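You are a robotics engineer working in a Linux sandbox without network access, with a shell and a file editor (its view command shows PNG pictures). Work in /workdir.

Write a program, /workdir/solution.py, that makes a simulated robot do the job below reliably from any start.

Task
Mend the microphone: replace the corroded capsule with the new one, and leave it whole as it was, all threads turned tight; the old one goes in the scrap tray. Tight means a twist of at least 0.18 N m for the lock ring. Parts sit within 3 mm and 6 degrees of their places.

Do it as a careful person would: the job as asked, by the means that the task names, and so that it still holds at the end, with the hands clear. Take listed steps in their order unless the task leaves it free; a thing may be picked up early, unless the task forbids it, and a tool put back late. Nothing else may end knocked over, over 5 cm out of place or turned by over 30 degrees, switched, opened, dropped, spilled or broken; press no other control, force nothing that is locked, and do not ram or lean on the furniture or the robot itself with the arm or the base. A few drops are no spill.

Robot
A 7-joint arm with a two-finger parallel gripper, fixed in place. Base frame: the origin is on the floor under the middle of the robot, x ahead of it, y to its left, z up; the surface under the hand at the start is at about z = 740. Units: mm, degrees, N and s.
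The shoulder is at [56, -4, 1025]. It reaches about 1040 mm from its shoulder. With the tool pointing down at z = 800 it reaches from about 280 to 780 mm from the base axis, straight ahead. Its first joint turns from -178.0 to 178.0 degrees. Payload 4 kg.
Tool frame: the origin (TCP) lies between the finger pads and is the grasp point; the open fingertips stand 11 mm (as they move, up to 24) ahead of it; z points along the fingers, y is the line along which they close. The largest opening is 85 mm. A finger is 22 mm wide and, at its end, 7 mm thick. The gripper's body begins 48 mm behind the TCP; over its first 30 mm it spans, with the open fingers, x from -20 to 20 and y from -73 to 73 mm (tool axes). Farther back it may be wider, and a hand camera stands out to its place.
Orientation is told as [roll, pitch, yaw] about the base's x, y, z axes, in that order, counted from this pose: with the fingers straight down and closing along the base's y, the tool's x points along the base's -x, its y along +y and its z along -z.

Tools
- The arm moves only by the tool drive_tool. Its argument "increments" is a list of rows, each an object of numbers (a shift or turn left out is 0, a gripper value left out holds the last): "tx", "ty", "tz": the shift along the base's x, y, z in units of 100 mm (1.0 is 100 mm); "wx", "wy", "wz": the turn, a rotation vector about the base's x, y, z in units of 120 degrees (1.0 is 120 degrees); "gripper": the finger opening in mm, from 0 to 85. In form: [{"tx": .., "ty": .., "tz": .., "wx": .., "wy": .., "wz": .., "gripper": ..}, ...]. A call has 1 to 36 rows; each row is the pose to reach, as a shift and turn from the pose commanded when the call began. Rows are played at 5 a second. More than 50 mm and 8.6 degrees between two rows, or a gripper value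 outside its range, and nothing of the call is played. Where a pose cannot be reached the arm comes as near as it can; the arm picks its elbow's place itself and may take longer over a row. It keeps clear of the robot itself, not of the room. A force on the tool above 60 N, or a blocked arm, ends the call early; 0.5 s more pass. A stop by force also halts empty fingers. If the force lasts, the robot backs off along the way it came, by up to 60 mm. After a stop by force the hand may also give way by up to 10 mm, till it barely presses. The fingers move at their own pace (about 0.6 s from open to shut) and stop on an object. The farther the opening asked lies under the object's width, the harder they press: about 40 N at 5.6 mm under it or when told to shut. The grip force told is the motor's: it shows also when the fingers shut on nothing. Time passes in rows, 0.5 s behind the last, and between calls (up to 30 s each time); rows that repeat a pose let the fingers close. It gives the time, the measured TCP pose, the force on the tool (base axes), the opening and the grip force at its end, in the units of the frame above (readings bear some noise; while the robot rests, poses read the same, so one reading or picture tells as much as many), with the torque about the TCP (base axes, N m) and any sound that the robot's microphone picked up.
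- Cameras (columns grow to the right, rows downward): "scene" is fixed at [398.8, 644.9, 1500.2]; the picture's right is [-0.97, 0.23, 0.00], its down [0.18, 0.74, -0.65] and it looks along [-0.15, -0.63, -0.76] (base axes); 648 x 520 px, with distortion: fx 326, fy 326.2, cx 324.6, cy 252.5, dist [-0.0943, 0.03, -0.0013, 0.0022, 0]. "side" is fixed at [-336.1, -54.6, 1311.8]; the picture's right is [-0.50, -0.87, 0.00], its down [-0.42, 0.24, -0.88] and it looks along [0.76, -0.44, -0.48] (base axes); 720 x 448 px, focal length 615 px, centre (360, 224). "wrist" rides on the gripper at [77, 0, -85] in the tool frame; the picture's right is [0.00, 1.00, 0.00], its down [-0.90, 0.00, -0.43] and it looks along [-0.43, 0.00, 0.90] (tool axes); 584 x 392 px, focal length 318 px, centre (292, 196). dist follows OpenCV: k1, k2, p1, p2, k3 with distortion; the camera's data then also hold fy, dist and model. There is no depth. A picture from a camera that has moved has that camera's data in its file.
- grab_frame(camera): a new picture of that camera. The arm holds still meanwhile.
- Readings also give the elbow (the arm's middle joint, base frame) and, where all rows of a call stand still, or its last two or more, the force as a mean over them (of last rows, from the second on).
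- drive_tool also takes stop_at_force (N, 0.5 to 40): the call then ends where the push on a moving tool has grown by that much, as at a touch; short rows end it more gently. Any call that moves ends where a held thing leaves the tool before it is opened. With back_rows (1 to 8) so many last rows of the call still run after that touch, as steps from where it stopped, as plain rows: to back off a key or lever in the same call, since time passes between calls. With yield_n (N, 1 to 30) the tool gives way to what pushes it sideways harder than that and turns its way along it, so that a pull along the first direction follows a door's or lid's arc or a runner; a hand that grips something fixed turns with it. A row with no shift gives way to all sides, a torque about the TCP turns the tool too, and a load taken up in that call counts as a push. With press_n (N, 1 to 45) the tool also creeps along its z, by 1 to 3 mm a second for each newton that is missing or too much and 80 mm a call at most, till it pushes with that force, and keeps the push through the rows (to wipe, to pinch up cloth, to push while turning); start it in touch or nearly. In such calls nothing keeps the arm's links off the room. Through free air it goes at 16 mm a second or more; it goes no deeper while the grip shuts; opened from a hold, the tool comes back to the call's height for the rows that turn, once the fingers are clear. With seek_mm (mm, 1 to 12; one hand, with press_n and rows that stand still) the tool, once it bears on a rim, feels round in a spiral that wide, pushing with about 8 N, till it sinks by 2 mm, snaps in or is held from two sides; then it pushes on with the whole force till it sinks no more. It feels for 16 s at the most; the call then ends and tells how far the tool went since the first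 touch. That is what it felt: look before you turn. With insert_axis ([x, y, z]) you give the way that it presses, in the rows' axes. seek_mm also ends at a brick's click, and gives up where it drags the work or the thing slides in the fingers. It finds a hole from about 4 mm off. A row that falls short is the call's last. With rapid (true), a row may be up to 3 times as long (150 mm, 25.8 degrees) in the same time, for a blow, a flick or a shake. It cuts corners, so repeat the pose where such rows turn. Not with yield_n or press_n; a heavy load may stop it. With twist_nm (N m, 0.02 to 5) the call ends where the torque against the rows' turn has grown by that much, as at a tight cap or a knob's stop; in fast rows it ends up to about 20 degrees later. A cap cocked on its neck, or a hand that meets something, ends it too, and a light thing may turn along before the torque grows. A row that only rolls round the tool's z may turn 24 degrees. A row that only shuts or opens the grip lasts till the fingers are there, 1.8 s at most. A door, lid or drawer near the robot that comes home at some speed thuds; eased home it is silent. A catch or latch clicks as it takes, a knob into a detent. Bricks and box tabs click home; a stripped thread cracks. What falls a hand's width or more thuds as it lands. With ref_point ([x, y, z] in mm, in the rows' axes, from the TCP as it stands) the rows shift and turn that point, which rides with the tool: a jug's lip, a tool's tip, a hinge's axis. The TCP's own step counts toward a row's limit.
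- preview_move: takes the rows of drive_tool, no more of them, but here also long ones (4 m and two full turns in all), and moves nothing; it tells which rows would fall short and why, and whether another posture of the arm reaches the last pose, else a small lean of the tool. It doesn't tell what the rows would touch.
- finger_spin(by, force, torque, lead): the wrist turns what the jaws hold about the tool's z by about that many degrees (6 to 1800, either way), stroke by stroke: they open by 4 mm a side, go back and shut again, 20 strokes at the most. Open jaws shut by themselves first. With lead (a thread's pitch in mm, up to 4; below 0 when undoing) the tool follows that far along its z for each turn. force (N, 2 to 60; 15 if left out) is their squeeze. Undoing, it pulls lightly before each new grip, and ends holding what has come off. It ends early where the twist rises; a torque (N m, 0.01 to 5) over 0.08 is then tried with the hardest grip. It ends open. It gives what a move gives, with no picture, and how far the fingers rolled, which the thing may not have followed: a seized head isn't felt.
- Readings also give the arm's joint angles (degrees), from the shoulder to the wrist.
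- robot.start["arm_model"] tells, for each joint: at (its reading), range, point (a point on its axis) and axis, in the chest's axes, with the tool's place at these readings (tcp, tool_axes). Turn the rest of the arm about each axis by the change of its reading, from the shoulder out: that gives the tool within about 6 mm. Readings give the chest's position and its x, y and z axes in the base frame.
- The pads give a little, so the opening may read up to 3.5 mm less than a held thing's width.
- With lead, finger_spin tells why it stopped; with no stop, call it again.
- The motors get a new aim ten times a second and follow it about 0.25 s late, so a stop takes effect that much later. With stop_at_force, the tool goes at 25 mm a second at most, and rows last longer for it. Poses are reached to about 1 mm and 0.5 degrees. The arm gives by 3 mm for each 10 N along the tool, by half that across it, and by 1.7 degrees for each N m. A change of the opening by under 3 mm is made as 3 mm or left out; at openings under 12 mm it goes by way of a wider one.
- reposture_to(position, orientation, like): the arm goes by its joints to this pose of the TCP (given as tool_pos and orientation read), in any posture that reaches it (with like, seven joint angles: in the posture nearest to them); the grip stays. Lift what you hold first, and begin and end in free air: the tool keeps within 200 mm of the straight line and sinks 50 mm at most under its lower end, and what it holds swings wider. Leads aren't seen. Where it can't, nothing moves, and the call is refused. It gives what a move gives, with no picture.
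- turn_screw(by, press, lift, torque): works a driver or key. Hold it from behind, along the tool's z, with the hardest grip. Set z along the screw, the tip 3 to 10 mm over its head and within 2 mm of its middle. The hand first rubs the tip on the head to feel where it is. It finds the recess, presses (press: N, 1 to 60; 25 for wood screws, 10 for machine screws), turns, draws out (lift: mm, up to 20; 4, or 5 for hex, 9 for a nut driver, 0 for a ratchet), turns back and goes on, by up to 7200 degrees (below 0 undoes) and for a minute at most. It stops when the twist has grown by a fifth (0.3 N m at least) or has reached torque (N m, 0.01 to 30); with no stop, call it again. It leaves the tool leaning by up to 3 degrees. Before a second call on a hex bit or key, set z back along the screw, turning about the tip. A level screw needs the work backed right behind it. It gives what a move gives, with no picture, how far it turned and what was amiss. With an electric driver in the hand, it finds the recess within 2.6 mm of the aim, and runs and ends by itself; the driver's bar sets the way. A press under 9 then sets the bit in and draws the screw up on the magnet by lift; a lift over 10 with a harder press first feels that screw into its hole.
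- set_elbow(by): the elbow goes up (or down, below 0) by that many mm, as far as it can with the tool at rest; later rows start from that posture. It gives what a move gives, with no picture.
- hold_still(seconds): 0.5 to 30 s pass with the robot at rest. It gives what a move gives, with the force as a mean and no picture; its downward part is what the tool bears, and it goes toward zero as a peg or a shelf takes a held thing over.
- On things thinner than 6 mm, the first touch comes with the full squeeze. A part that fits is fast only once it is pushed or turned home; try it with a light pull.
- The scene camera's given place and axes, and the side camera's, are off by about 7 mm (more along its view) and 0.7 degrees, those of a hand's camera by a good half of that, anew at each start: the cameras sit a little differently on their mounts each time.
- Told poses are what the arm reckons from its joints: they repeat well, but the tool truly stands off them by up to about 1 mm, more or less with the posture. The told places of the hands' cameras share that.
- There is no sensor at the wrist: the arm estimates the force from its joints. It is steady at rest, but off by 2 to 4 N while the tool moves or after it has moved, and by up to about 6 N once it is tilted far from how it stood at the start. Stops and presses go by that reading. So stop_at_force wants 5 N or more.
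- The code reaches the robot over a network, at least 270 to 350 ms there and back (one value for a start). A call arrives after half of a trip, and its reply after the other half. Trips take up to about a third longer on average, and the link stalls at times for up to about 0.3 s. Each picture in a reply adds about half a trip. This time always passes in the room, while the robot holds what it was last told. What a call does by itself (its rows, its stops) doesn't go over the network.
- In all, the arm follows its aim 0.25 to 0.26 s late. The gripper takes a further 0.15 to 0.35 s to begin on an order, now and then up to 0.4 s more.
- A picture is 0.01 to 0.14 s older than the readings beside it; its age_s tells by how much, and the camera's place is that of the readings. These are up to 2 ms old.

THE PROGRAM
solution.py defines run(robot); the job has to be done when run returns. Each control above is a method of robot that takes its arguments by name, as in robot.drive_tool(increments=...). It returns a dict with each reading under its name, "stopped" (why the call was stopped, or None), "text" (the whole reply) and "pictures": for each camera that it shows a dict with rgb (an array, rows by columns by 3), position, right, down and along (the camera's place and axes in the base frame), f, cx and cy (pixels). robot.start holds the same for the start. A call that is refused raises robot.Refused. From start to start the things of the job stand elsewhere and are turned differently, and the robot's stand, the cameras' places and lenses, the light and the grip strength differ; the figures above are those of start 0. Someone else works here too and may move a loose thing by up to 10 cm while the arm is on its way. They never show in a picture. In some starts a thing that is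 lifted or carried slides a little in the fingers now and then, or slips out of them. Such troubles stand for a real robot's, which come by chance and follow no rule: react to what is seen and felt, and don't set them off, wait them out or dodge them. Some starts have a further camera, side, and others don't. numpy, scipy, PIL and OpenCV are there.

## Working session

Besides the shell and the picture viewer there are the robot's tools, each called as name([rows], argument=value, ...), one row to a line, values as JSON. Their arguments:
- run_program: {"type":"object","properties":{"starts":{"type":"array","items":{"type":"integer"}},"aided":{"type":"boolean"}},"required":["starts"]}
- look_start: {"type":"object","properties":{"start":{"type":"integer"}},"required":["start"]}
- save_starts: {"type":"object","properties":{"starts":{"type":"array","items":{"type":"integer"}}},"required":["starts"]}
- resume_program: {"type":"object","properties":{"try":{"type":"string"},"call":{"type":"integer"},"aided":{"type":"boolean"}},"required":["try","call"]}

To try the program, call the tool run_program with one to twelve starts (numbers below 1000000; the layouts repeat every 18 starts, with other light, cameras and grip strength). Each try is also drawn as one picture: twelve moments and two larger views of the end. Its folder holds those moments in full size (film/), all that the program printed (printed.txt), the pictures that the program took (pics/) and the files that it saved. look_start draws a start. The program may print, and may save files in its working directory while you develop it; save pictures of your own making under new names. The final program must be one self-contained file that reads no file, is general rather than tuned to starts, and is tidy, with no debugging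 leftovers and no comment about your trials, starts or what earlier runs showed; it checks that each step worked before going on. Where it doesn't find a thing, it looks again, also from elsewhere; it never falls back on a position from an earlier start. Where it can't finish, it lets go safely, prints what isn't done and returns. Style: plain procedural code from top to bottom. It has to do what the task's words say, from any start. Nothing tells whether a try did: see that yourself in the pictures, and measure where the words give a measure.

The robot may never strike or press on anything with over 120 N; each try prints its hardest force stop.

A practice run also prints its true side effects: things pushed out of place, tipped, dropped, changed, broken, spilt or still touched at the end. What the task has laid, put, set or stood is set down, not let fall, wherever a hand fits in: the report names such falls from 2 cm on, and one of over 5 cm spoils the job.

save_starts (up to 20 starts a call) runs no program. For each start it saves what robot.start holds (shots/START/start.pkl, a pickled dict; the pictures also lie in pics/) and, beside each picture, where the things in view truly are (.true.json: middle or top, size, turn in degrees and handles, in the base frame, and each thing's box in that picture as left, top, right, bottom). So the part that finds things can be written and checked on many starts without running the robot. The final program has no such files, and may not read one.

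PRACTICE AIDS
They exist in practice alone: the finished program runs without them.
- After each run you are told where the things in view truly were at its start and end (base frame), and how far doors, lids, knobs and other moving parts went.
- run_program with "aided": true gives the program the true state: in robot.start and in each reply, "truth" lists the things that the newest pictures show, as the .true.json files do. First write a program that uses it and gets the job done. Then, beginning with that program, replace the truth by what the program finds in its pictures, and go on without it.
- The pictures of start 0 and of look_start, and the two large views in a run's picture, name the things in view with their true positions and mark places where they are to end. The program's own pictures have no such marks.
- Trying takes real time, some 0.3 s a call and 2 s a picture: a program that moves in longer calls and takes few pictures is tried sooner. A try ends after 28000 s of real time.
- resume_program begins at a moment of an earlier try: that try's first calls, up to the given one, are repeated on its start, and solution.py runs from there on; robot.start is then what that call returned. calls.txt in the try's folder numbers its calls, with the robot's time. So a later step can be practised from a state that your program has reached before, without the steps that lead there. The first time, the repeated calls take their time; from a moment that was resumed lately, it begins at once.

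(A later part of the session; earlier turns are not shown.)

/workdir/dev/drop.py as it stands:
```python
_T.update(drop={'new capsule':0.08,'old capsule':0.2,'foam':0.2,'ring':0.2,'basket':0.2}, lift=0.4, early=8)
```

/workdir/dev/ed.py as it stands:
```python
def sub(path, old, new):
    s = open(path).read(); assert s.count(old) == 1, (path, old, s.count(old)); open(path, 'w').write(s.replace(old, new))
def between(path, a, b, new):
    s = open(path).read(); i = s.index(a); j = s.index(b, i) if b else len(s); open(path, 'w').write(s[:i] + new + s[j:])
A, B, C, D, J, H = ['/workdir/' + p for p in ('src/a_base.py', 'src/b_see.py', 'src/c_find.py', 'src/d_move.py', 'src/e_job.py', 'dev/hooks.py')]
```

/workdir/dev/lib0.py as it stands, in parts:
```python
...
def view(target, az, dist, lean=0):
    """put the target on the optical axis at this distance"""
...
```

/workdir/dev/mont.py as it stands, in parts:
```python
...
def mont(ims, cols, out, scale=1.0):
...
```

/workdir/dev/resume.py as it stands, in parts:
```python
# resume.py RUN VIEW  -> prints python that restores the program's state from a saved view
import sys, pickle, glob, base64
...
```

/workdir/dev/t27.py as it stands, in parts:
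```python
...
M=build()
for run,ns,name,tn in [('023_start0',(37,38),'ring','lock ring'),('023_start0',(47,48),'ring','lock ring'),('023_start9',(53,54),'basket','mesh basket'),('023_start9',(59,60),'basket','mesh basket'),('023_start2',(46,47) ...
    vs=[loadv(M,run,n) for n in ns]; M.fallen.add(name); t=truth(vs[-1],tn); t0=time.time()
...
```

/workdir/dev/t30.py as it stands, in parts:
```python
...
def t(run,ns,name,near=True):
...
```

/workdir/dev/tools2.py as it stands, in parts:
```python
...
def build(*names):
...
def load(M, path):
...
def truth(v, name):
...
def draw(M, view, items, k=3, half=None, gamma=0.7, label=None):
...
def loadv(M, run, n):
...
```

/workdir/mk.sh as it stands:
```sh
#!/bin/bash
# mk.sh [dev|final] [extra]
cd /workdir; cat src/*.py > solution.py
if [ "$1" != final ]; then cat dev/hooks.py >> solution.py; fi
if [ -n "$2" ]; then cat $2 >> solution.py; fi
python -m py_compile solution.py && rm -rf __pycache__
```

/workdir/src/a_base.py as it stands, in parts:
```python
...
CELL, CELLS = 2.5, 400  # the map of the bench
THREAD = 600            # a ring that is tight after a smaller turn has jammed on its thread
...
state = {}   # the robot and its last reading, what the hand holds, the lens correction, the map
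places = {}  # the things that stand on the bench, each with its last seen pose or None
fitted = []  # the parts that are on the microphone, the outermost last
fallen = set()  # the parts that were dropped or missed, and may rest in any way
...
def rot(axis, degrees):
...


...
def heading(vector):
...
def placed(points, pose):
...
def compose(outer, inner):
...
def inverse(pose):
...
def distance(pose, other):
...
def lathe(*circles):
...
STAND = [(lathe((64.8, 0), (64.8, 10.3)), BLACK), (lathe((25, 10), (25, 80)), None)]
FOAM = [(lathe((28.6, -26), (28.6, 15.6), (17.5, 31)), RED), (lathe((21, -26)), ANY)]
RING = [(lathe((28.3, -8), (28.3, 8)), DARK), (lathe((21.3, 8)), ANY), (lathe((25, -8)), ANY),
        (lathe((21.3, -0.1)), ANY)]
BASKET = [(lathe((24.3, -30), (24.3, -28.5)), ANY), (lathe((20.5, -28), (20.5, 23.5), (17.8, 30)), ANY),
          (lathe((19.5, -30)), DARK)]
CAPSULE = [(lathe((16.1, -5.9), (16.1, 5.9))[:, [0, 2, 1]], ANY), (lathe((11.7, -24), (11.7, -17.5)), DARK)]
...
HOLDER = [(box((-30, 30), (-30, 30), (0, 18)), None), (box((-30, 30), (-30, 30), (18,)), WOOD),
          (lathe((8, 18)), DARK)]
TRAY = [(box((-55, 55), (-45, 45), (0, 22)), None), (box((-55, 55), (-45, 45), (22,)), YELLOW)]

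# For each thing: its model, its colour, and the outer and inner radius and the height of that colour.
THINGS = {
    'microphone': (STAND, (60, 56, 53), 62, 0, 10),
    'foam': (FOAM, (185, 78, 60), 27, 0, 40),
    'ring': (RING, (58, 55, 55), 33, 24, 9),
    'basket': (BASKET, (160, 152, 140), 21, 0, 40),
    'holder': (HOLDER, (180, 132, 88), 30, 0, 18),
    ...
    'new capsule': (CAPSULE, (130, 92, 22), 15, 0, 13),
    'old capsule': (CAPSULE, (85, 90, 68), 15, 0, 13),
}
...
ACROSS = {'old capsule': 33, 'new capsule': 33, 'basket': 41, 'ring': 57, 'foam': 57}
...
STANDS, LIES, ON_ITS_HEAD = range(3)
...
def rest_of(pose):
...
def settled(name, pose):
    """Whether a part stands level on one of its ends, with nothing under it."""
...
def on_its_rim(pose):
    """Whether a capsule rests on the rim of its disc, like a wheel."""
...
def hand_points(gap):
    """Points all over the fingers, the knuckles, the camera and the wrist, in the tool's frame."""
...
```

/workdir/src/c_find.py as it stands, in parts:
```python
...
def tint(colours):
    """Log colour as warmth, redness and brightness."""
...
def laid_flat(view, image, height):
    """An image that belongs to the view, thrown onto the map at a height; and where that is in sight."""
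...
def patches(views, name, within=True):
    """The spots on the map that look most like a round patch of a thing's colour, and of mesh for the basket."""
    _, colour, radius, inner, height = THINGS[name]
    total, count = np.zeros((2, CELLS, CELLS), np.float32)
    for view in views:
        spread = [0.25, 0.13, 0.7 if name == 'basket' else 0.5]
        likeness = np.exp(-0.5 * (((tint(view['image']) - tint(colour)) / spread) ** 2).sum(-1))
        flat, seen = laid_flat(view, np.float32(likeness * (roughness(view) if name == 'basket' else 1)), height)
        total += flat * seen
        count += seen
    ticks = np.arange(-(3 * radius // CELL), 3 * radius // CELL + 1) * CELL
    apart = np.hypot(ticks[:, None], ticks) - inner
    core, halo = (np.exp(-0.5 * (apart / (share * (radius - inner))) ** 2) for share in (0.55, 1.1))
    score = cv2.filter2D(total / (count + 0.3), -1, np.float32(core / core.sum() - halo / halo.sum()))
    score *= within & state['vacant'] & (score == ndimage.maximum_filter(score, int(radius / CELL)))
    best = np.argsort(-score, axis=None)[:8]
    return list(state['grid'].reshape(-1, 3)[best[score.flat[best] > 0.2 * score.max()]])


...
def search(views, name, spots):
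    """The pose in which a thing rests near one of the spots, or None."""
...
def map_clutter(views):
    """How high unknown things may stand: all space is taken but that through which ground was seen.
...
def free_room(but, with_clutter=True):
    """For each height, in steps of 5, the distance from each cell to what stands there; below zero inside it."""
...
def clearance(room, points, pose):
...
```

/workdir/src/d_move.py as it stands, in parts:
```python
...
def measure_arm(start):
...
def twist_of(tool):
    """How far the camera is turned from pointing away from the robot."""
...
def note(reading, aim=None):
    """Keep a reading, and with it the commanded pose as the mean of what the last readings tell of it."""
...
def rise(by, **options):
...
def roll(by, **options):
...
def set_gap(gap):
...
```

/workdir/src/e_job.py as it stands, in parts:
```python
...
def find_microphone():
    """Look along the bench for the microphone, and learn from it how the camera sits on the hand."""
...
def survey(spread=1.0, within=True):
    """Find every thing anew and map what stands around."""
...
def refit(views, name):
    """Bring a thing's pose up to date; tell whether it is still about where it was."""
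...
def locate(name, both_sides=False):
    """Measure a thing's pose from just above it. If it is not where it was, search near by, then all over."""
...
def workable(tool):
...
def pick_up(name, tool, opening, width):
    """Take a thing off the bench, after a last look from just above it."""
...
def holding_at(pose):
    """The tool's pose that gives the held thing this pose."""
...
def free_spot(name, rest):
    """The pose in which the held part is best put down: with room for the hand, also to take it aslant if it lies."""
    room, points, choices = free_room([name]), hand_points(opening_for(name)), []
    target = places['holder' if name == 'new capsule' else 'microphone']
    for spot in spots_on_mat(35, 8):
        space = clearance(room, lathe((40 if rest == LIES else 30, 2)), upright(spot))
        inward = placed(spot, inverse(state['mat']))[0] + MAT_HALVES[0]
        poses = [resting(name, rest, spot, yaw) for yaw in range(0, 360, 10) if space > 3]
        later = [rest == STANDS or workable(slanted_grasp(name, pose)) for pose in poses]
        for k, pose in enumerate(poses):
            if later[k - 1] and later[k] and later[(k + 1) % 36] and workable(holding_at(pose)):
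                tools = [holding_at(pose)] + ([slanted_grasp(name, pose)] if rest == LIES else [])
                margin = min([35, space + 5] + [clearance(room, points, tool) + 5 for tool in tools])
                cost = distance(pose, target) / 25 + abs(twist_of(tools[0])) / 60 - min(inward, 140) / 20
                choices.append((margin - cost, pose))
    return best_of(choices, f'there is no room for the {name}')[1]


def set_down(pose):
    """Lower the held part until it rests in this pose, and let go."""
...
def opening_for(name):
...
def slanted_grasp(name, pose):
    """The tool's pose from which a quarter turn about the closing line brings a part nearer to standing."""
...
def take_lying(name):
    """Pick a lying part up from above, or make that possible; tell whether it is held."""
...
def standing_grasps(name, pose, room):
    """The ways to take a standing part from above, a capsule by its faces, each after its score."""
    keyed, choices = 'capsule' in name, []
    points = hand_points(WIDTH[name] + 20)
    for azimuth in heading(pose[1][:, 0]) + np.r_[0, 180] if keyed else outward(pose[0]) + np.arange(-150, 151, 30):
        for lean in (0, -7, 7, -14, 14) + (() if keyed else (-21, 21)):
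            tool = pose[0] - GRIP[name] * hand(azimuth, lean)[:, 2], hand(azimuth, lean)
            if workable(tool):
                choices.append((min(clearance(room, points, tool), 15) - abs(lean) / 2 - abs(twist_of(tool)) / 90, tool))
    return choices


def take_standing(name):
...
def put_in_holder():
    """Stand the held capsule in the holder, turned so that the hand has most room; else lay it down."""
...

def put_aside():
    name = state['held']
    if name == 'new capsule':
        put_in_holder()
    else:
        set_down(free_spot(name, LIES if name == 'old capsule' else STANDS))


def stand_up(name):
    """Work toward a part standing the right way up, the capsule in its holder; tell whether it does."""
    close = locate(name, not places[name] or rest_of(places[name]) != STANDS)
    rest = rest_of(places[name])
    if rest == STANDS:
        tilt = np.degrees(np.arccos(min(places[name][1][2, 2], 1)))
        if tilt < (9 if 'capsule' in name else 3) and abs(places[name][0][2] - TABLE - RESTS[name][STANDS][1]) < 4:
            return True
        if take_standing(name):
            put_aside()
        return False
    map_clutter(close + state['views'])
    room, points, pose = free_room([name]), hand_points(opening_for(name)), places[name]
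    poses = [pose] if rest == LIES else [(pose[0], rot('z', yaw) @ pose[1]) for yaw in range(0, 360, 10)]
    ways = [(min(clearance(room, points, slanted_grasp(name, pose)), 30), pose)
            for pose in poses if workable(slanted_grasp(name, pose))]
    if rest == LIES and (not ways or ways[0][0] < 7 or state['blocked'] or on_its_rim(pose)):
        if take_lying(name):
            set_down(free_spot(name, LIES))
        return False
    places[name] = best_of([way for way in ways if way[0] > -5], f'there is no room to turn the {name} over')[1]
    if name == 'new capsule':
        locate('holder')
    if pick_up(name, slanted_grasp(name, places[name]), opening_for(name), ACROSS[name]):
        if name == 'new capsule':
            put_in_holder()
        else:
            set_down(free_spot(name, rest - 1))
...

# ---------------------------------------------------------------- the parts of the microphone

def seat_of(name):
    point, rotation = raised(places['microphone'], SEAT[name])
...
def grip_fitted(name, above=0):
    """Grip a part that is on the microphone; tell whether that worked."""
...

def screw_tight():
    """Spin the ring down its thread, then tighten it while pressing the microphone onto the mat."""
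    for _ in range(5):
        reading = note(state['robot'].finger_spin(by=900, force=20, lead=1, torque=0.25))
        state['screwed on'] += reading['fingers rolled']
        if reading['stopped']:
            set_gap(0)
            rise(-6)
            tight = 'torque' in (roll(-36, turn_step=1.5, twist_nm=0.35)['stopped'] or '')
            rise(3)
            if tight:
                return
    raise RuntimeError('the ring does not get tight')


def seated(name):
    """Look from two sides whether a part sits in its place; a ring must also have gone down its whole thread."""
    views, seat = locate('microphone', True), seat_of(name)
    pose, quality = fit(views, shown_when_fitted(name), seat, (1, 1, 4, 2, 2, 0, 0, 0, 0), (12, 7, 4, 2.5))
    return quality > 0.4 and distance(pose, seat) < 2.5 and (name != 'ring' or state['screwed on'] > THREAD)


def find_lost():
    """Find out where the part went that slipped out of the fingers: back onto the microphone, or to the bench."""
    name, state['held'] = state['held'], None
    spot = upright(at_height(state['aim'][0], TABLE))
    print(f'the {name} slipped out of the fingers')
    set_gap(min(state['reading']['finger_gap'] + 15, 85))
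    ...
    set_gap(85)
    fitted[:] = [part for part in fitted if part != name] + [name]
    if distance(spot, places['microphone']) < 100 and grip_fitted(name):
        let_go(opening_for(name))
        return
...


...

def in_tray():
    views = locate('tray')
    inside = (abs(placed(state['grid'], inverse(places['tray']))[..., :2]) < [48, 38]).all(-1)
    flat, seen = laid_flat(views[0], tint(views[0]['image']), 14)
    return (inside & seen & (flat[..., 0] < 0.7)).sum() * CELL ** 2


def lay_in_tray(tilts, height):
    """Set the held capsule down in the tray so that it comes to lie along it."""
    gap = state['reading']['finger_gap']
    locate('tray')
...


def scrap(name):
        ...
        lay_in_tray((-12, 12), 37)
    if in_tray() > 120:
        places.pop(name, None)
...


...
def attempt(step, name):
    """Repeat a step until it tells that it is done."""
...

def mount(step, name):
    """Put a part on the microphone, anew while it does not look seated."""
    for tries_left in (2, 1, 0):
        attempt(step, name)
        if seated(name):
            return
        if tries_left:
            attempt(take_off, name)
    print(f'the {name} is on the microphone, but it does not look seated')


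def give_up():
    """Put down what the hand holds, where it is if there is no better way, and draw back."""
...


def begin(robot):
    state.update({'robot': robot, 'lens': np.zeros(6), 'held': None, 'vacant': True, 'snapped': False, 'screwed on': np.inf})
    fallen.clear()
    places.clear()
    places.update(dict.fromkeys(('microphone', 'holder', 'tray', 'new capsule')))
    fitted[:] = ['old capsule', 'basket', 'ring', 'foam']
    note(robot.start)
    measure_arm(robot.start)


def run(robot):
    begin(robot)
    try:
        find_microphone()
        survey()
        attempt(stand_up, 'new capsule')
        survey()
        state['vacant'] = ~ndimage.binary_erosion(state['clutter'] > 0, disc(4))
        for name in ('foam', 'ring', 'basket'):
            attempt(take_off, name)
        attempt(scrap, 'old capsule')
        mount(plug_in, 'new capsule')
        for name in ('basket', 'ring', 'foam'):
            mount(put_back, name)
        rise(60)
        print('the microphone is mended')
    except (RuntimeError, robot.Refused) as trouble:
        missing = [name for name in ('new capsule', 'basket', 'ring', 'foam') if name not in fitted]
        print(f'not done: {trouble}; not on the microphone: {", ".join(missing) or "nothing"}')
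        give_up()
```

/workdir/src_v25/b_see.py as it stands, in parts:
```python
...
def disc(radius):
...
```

```bash
cd /workdir/dev && sed -i "s/'old capsule': (CAPSULE, (85, 90, 68)/'old capsule': (CAPSULE, (88, 76, 52)/" ../src/a_base.py && cat > t32.py <<'E'
from t30 import *
import re,os
for run in ('023_start16','023_start17','023_start4','027_start35'):
    L=open(f'/workdir/runs/{run}/log.txt').read()
    m=re.search(r'search old capsule.*?< locate \(v(\d+), v(\d+)\)',L,re.S); n=int(m.group(1))
    for ns in ((n,n+1),(n-2,n-1)):
        try: t(run,ns,'old capsule')
        except Exception as e: print(run,ns,repr(e))
E
python t32.py; cat > t33.py <<'E'
# socket yaw accuracy
from tools2 import *
import os
M=build(); out={}
for d in sorted(glob.glob('/workdir/runs/02[2357]_start*')):
    run=os.path.basename(d); prev=None
    for f in sorted(glob.glob(d+'/v*.pkl')):
        p=pickle.load(open(f,'rb'))
        ok=p['fitted']==[] and not p['state']['held'] and p['places'].get('microphone') and np.hypot(*(p['tool'][0]-p['places']['microphone'][0])[:2])<3 and p['tool'][0][2]<880
        n=int(f[-7:-4])
        if ok and prev==n-1:
            vs=[loadv(M,run,k) for k in (n-1,n)]; T=truth(vs[0],'studio microphone'); r=[]; P=dict(M.places)
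            for tone in (M.DARK,M.ANY):
                M.SOCKET=[(M.lathe((1.9, 85)) + [x, 0, 0], tone) for x in (-5, 5)]
                for use in (vs,vs[:1],vs[1:]):
                    M.places.update(P); M.refit(use,'microphone'); q=M.places['microphone']
                    r.append(round((M.heading(q[1][:,0])-T['yaw']+90)%180-90,1))
            print(run,n,*r); prev=None
        else: prev=n if ok else None
E
python t33.py
```

```text
023_start16 (52, 53) old capsule [214.0, -660.0, 750.0] 100 -> (array([ 222.6, -661.3,  749. ]), 100, np.float64(0.79)) spots [23, 63, 142, 6, 118, 106, 82, 39] 3.6
023_start16 (50, 51) old capsule [214.0, -660.0, 750.0] 100 -> (array([ 222.6, -661.4,  749. ]), 106, np.float64(0.81)) spots [131, 64, 32, 97, 138, 119, 109, 12] 3.6
023_start17 (43, 44) old capsule [208.0, -728.0, 750.0] 100 -> (array([ 212.8, -734.4,  749. ]), 104, np.float64(0.77)) spots [1, 143, 79, 136, 150, 99, 149, 103] 3.9
023_start17 (41, 42) old capsule [208.0, -728.0, 750.0] 100 -> (array([ 212.7, -733.8,  749. ]), 106, np.float64(0.8)) spots [4, 84, 142, 111, 135, 114, 71, 64] 3.6
023_start4 (49, 50) old capsule [528.0, -366.0, 750.0] 100 -> (array([ 517.4, -366.4,  749. ]), 101, np.float64(0.72)) spots [141, 6, 102, 150, 103, 115, 64, 62] 3.6
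023_start4 (47, 48) old capsule [528.0, -366.0, 750.0] 100 -> (array([ 517.7, -366.7,  749. ]), 101, np.float64(0.68)) spots [128, 106, 3, 104, 58, 144, 59, 102] 3.3
027_start35 (76, 77) old capsule [399.0, -500.0, 750.0] 100 -> None spots [27, 50, 22, 117, 146, 120, 50, 150] 3.4
027_start35 (74, 75) old capsule [399.0, -500.0, 750.0] 100 -> (array([ 389.8, -498.7,  749. ]), 113, np.float64(0.64)) spots [149, 100, 20, 19, 149, 122, 144, 62] 3.1
022_start1 32 -0.7 0.1 0.2 -0.7 0.1 0.2
022_start16 36 0.0 -0.2 -0.4 0.0 -0.2 -0.4
022_start17 32 0.5 0.1 0.2 0.5 0.1 0.2
022_start18 32 -0.7 -0.8 -0.7 -0.7 -0.8 -0.7
022_start29 33 0.3 1.1 0.4 0.3 0.5 0.4
022_start3 32 -0.3 0.2 0.1 -0.3 0.2 0.1
022_start7 35 1.1 0.7 0.4 1.1 0.7 0.4
022_start8 32 -1.0 -0.6 -0.9 -0.7 -0.5 3.5
023_start0 54 -0.5 -0.1 -0.5 -0.5 -0.1 -0.5
023_start16 61 -0.9 -0.5 -0.4 -0.9 -0.5 -0.4
023_start17 52 -0.5 0.1 0.3 -0.5 0.1 0.3
023_start4 58 0.5 0.6 0.7 0.5 0.6 0.8
023_start9 37 -0.0 0.1 -0.3 -0.0 0.1 -0.3
025_start10 50 -0.4 -0.2 0.6 -0.4 -0.3 0.6
027_start14 36 -0.1 -0.2 0.1 -0.1 -0.2 0.1
027_start14 43 0.1 0.1 0.1 0.1 0.1 0.1
027_start14 50 -0.3 -0.1 0.0 -0.4 -0.1 0.1
027_start14 57 -0.2 -0.1 0.0 -0.2 -0.2 0.0
027_start15 31 0.6 -0.4 1.0 0.6 -0.4 0.9
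027_start35 82 -0.4 -0.3 -0.3 -0.4 -0.2 -0.3
027_start36 42 -0.4 -0.6 -0.4 -0.4 -0.6 -0.4
```

```bash
cd /workdir/dev && cat > p6.py <<'E'
from ed import *
sub(C, '''    _, colour, radius, inner, height = THINGS[name]''', '''    _, colours, radius, inner, height = THINGS[name]''')
sub(C, '''        likeness = np.exp(-0.5 * (((tint(view['image']) - tint(colour)) / spread) ** 2).sum(-1))
''', '''        unlike = (((tint(view['image'])[:, :, None] - tint(colours)) / spread) ** 2).sum(-1)
        likeness = np.exp(-0.5 * unlike.min(-1))
''')
s=open(A).read()
import re
s=re.sub(r"(: \((?:STAND|FOAM|RING|BASKET|HOLDER|TRAY|CAPSULE), )(\(\d+, \d+, \d+\))", r"\1[\2]", s)
s=s.replace("[(88, 76, 52)]","[(85, 90, 68), (90, 60, 35)]").replace("its model, its colour, and the outer and inner radius and the height of that colour.","its model, its colours, and the outer and inner radius and the height of their patch.")
open(A,'w').write(s)
E
python p6.py; python t32.py; cat > t31.py <<'E'
from t30 import *
t('027_start34',(55,56),'old capsule'); t('027_start34',(51,52,53),'old capsule');t('027_start14',(31,32,33),'old capsule')
ims=[]
for run,n in (('027_start34',49),('027_start34',50),('022_start8',31),('022_start8',32)):
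    v=loadv(M,run,n); M.fitted[:]=[];P=dict(M.places); T=truth(v,'studio microphone')
    for tone in (M.DARK,M.ANY):
        M.SOCKET=[(M.lathe((1.9, 85)) + [x, 0, 0], tone) for x in (-5, 5)]
        M.places.update(P); M.refit([v],'microphone'); q=M.places['microphone']; print(run,n,round((M.heading(q[1][:,0])-T['yaw']+90)%180-90,1))
    ims.append(draw(M,v,[(M.SOCKET,q)],4,150,gamma=1))
mont(ims,4,'/workdir/v/m.png')
E
python t31.py
```

```text
023_start16 (52, 53) old capsule [214.0, -660.0, 750.0] 100 -> (array([ 222.6, -661.3,  749. ]), 100, np.float64(0.79)) spots [11, 70, 149, 76, 125, 65, 90, 111] 3.4
023_start16 (50, 51) old capsule [214.0, -660.0, 750.0] 100 -> (array([ 223. , -661.4,  749. ]), 104, np.float64(0.83)) spots [105, 11, 125, 141, 78, 68, 144, 114] 3.4
023_start17 (43, 44) old capsule [208.0, -728.0, 750.0] 100 -> (array([ 212.8, -734.4,  749. ]), 104, np.float64(0.77)) spots [8, 143, 149, 53] 2.3
023_start17 (41, 42) old capsule [208.0, -728.0, 750.0] 100 -> (array([ 212.7, -733.8,  749. ]), 106, np.float64(0.8)) spots [8, 142, 101, 142, 114, 110, 86, 53] 3.9
023_start4 (49, 50) old capsule [528.0, -366.0, 750.0] 100 -> (array([ 517.4, -366.4,  749. ]), 101, np.float64(0.72)) spots [13, 90, 145, 59, 92, 145, 110, 147] 3.8
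023_start4 (47, 48) old capsule [528.0, -366.0, 750.0] 100 -> (array([ 517.7, -366.7,  749. ]), 101, np.float64(0.68)) spots [13, 90, 124, 65, 101, 138, 55, 104] 3.9
027_start35 (76, 77) old capsule [399.0, -500.0, 750.0] 100 -> (array([ 389.8, -498.2,  749. ]), 100, np.float64(0.76)) spots [12, 34, 36, 131, 82, 84, 80, 149] 3.4
027_start35 (74, 75) old capsule [399.0, -500.0, 750.0] 100 -> (array([ 390. , -498.3,  749. ]), 113, np.float64(0.64)) spots [140, 12, 149, 34, 79, 32, 76, 41] 3.2
027_start34 (55, 56) old capsule [298.0, -468.0, 755.0] 79 -> (array([ 289.5, -470.1,  756.1]), 79, np.float64(0.77)) spots [58, 147, 108, 4, 34, 136, 107, 59] 3.2
027_start34 (51, 52, 53) old capsule [298.0, -468.0, 755.0] 79 -> (array([ 289.8, -470.4,  756.1]), 79, np.float64(0.83)) spots [145, 133, 9, 128, 78, 134, 95, 86] 4.5
027_start14 (31, 32, 33) old capsule [255.0, -642.0, 750.0] 100 -> (array([ 246.5, -636.5,  749. ]), 99, np.float64(0.79)) spots [98, 11, 110, 127, 136, 65, 76, 99] 4.7
027_start34 49 31.6
027_start34 49 -7.2
027_start34 50 -1.0
027_start34 50 -1.0
022_start8 31 -0.6
022_start8 31 -0.5
022_start8 32 -0.9
022_start8 32 3.5
```

View /workdir/v/m.png

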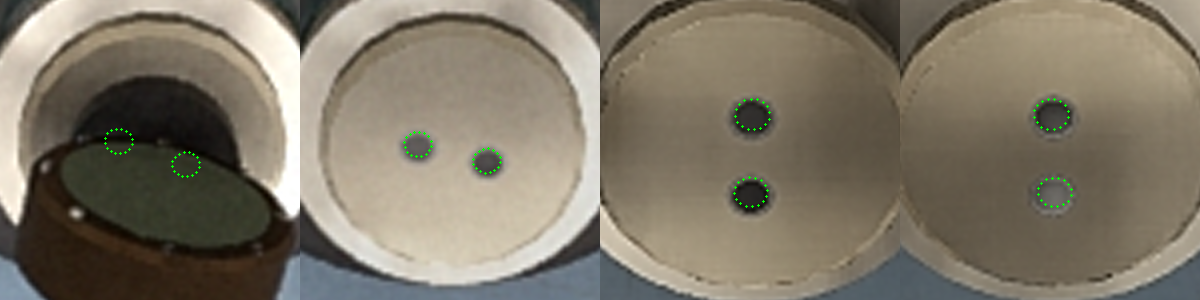

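```bash
cd /workdir/dev && cat > p7.py <<'E'
from ed import *
between(J, 'def in_tray', 'def lay_in_tray', '''def in_tray():
    """Whether something dark that is not yellow lies in the tray."""
    views = locate('tray')
    flat, seen = laid_flat(views[0], tint(views[0]['image']), 14)
    inside = seen & (abs(placed(state['grid'], inverse(places['tray']))[..., :2]) < [48, 38]).all(-1)
    dark = flat[..., 2] < np.percentile(flat[inside, 2], 70) - 0.4
    return (inside & dark & (flat[..., 0] < 0.7)).sum() * CELL ** 2 > 120


''')
sub(J, "    if in_tray() > 120:", "    if in_tray():")
sub(J, '''    if take_lying(name):
        lay_in_tray((100,), 13)
    return False''', '''    if rest_of(places[name]) == STANDS:
        if take_standing(name):
            lay_in_tray((-12, 12), 37)
    elif take_lying(name):
        lay_in_tray((100,), 13)
    return False''')
sub(J, '''    fitted[:] = [part for part in fitted if part != name] + [name]
    if distance(spot, places['microphone']) < 100 and grip_fitted(name):''', '''    fitted[:] = [part for part in fitted if part != name] + [name]
    if 'capsule' not in name and distance(spot, places['microphone']) < 100 and grip_fitted(name):''')
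between(J, 'def put_aside', '\n\n# ---------------------------------------------------------------- the parts of the mic', '''def put_aside():
    """Put the held part down the way up in which it is held, the new capsule into its holder."""
    name = state['held']
    if name == 'new capsule':
        put_in_holder()
    else:
        set_down(free_spot(name, rest_of(compose(state['aim'], state['hold']))))


def stand_up(name):
    """Work toward a part standing the right way up, the capsule in its holder; tell whether it does."""
    close = locate(name, not places[name] or rest_of(places[name]) != STANDS)
    pose, rest = places[name], rest_of(places[name])
    if rest == STANDS and settled(name, pose):
        return True
    map_clutter(close + state['views'])
    room, points, ways = free_room([name]), hand_points(opening_for(name)), []
    if rest == LIES and not on_its_rim(pose) or settled(name, pose):
        poses = [(pose[0], rot('z', yaw) @ pose[1]) for yaw in range(0, 1 if rest == LIES else 360, 10)]
        ways = [(min(clearance(room, points, slanted_grasp(name, pose)), 30), pose)
                for pose in poses if workable(slanted_grasp(name, pose))]
    if state['blocked'] or max([space for space, _ in ways], default=0) < 7:
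        if take_lying(name) if rest == LIES else take_standing(name):
            set_down(free_spot(name, LIES)) if rest == LIES else put_aside()
        return False
    places[name] = max(ways, key=lambda way: way[0])[1]
    if name == 'new capsule':
        locate('holder')
    if pick_up(name, slanted_grasp(name, places[name]), opening_for(name), ACROSS[name]):
        if name == 'new capsule':
            put_in_holder()
        else:
            set_down(free_spot(name, rest - 1))
    return False
''')
sub(J, '''    if state['blocked'] or max([space for space, _ in ways], default=0) < 7:
        if take_lying(name) if rest == LIES else take_standing(name):
            set_down(free_spot(name, LIES)) if rest == LIES else put_aside()
        return False''', '''    if state['blocked'] or max([space for space, _ in ways], default=0) < 7:
        if rest == LIES and take_lying(name):
            set_down(free_spot(name, LIES))
        elif rest != LIES and take_standing(name):
            put_aside()
        return False''')
sub(J, "tools = [holding_at(pose)] + ([slanted_grasp(name, pose)] if rest == LIES else [])", "tools = [holding_at(pose)] + ([] if rest == STANDS else [slanted_grasp(name, pose)])")
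sub(J, "with room for the hand, also to take it aslant if it lies.", "with room for the hand, also to turn it up later.")
sub(J, '''                choices.append((min(clearance(room, points, tool), 15) - abs(lean) / 2 - abs(twist_of(tool)) / 90, tool))''',
'''                cost = abs(lean) / 2 + abs(twist_of(tool)) / 90 + 20 * abs(tool[1][:, 1] @ pose[1][:, 2])
                choices.append((min(clearance(room, points, tool), 15) - cost, tool))''')
between(J, 'def screw_tight', 'def seated', '''def screw_tight():
    """Spin the ring down its thread, then tighten it while pressing the microphone onto the mat."""
    state['tight'] = False
    for _ in range(4):
        reading = note(state['robot'].finger_spin(by=900, force=20, lead=1, torque=0.25))
        state['screwed on'] += reading['fingers rolled']
        if reading['stopped']:
            set_gap(0)
            rise(-6)
            state['tight'] = 'torque' in (roll(-36, turn_step=1.5, twist_nm=0.35)['stopped'] or '')
            rise(3)
            if state['tight']:
                return


''')
E
python p7.py; grep -n "screwed on\|THREAD" ../src/*.py; cat > t34.py <<'E'
from tools2 import *
import os,re
M=build()
for d in sorted(glob.glob('/workdir/runs/02[2357]_start*')):
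    run=os.path.basename(d); L=open(d+'/log.txt').read()
    for m in re.finditer(r'> in_tray.*?< locate \(v(\d+)[^\n]*\n\s*< in_tray ([\d.]+) ([^\n]*)',L,re.S):
        v=loadv(M,run,int(m.group(1))); M.refit([v],'tray')
        flat, seen = M.laid_flat(v, M.tint(v['image']), 14)
        inside = seen & (abs(M.placed(M.state['grid'], M.inverse(M.places['tray']))[..., :2]) < [48, 38]).all(-1)
        dark = flat[..., 2] < np.percentile(flat[inside, 2], 70) - 0.4
        print(run, m.group(2), (inside & dark & (flat[..., 0] < 0.7)).sum()*6.25, m.group(3)[:28], M.places['tray'][0][:2].round())
E
python t34.py
```

```text
../src/a_base.py:15:THREAD = 600            # a ring that is tight after a smaller turn has jammed on its thread
../src/e_job.py:389:    if state['screwed on'] > THREAD:
../src/e_job.py:393:    state['screwed on'] = 0
../src/e_job.py:406:        state['screwed on'] += reading['fingers rolled']
../src/e_job.py:420:    return quality > 0.4 and distance(pose, seat) < 2.5 and (name != 'ring' or state['screwed on'] > THREAD)
../src/e_job.py:599:    state.update({'robot': robot, 'lens': np.zeros(6), 'held': None, 'vacant': True, 'snapped': False, 'screwed on': np.inf})
022_start1 1937.50 950.0 T [589.0, -240.0, 754.0] y-4 [ 574. -255.]
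022_start16 900.00 775.0 T [292.0, -583.0, 754.0] y-8 [ 276. -585.]
022_start17 425.00 306.25 T [314.0, -727.0, 759.0] y-1 [ 324. -735.]
022_start18 1787.50 912.5 T [392.0, -533.0, 754.0] y-8 [ 376. -536.]
022_start29 931.25 812.5 T [663.0, -166.0, 754.0] y-4 [ 644. -184.]
022_start3 975.00 831.25 T [399.0, -639.0, 754.0] y-8 [ 374. -636.]
022_start7 1181.25 893.75 T [696.0, -130.0, 754.0] y-4 [ 679. -148.]
022_start8 1056.25 887.5 T [301.0, -687.0, 754.0] y-9 [ 325. -687.]
023_start0 1275.00 906.25 T [401.0, -538.0, 754.0] y-9 [ 374. -536.]
023_start16 0.00 0.0 T [214.0, -660.0, 750.0] y78 [ 275. -584.]
023_start16 862.50 775.0 T [274.0, -587.0, 754.0] y-9 [ 275. -584.]
023_start17 0.00 0.0 T [208.0, -728.0, 750.0] y36 [ 325. -735.]
023_start17 1037.50 868.75 T [328.0, -740.0, 754.0] y90 [ 325. -735.]
023_start4 0.00 0.0 T [528.0, -366.0, 750.0] y89 [ 644. -325.]
023_start4 987.50 825.0 T [645.0, -323.0, 754.0] y-4 [ 646. -325.]
023_start9 1406.25 931.25 T [446.0, -587.0, 754.0] y-8 [ 427. -585.]
025_start10 1018.75 837.5 T [452.0, -534.0, 754.0] y-8 [ 426. -536.]
027_start14 1656.25 0.0 T [255.0, -642.0, 750.0] y-1 [ 324. -586.]
027_start15 931.25 800.0 T [394.0, -585.0, 754.0] y91 [ 376. -585.]
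027_start19 0.00 0.0  [ 574. -256.]
027_start25 0.00 0.0 T [516.0, -248.0, 850.0] y91 [ 680. -149.]
027_start34 31.25 0.0 T [298.0, -468.0, 755.0] y17 [ 275. -586.]
027_start35 0.00 0.0 T [399.0, -500.0, 750.0] y-1 [ 325. -735.]
027_start35 906.25 812.5 T [327.0, -735.0, 754.0] y90 [ 324. -729.]
027_start36 1025.00 881.25 T [393.0, -536.0, 754.0] y-9 [ 374. -537.]
027_start37 62.50 0.0 T [386.0, -312.0, 848.0] y12 [ 573. -256.]
```

```bash
cd /workdir/dev && cat > p8.py <<'E'
from ed import *
sub(J, "    if state['screwed on'] > THREAD:\n", "    if state['tight']:\n")
sub(J, "    state['screwed on'] = 0\n", "    state.update(tight=False, turned=0)\n")
sub(J, "    state['tight'] = False\n    for _ in range(4):", "    for _ in range(4):")
sub(J, "state['screwed on'] += reading", "state['turned'] += reading")
sub(J, '''    """Look from two sides whether a part sits in its place; a ring must also have gone down its whole thread."""
''', '''    """Look from two sides whether a part sits in its place; the ring must be tight at the end of its thread."""
    if name == 'ring' and not (state['tight'] and state['turned'] > THREAD):
        return False
''')
sub(J, " and (name != 'ring' or state['screwed on'] > THREAD)", "")
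between(J, 'def mount', 'def give_up', '''def mount(step, name):
    """Put a part on the microphone, anew while it does not look seated; tell whether it does in the end."""
    for tries_left in (2, 1, 0):
        attempt(step, name)
        if seated(name):
            return True
        if tries_left:
            attempt(take_off, name)
    return False


''')
between(J, 'def begin', None, '''def begin(robot):
    state.update(robot=robot, lens=np.zeros(6), held=None, vacant=True, snapped=False, tight=True)
    fallen.clear()
    places.clear()
    places.update(dict.fromkeys(('microphone', 'holder', 'tray', 'new capsule')))
    fitted[:] = ['old capsule', 'basket', 'ring', 'foam']
    note(robot.start)
    measure_arm(robot.start)


def run(robot):
    begin(robot)
    left = ['scrapping the old capsule'] + [f'seating the {name}' for name in ('new capsule', 'basket', 'ring', 'foam')]
    try:
        find_microphone()
        survey()
        attempt(stand_up, 'new capsule')
        survey()
        state['vacant'] = ~ndimage.binary_erosion(state['clutter'] > 0, disc(4))
        for name in ('foam', 'ring', 'basket'):
            attempt(take_off, name)
        attempt(scrap, 'old capsule')
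        left.remove('scrapping the old capsule')
        for name in ('new capsule', 'basket', 'ring', 'foam'):
            if mount(plug_in if name == 'new capsule' else put_back, name):
                left.remove(f'seating the {name}')
        rise(60)
    except (RuntimeError, robot.Refused) as trouble:
        print(f'stopping: {trouble}')
        give_up()
    print('not done: ' + ', '.join(left) if left else 'the microphone is mended')
''')
s=open('resume.py').read().replace("'screwed on': np.inf","'tight': True, 'turned': 0"); open('resume.py','w').write(s)
E
python p8.py; cd ..; rm -rf src_v28; cp -r src src_v28; ./mk.sh dev dev/drop.py
```

```text
(no output)
```

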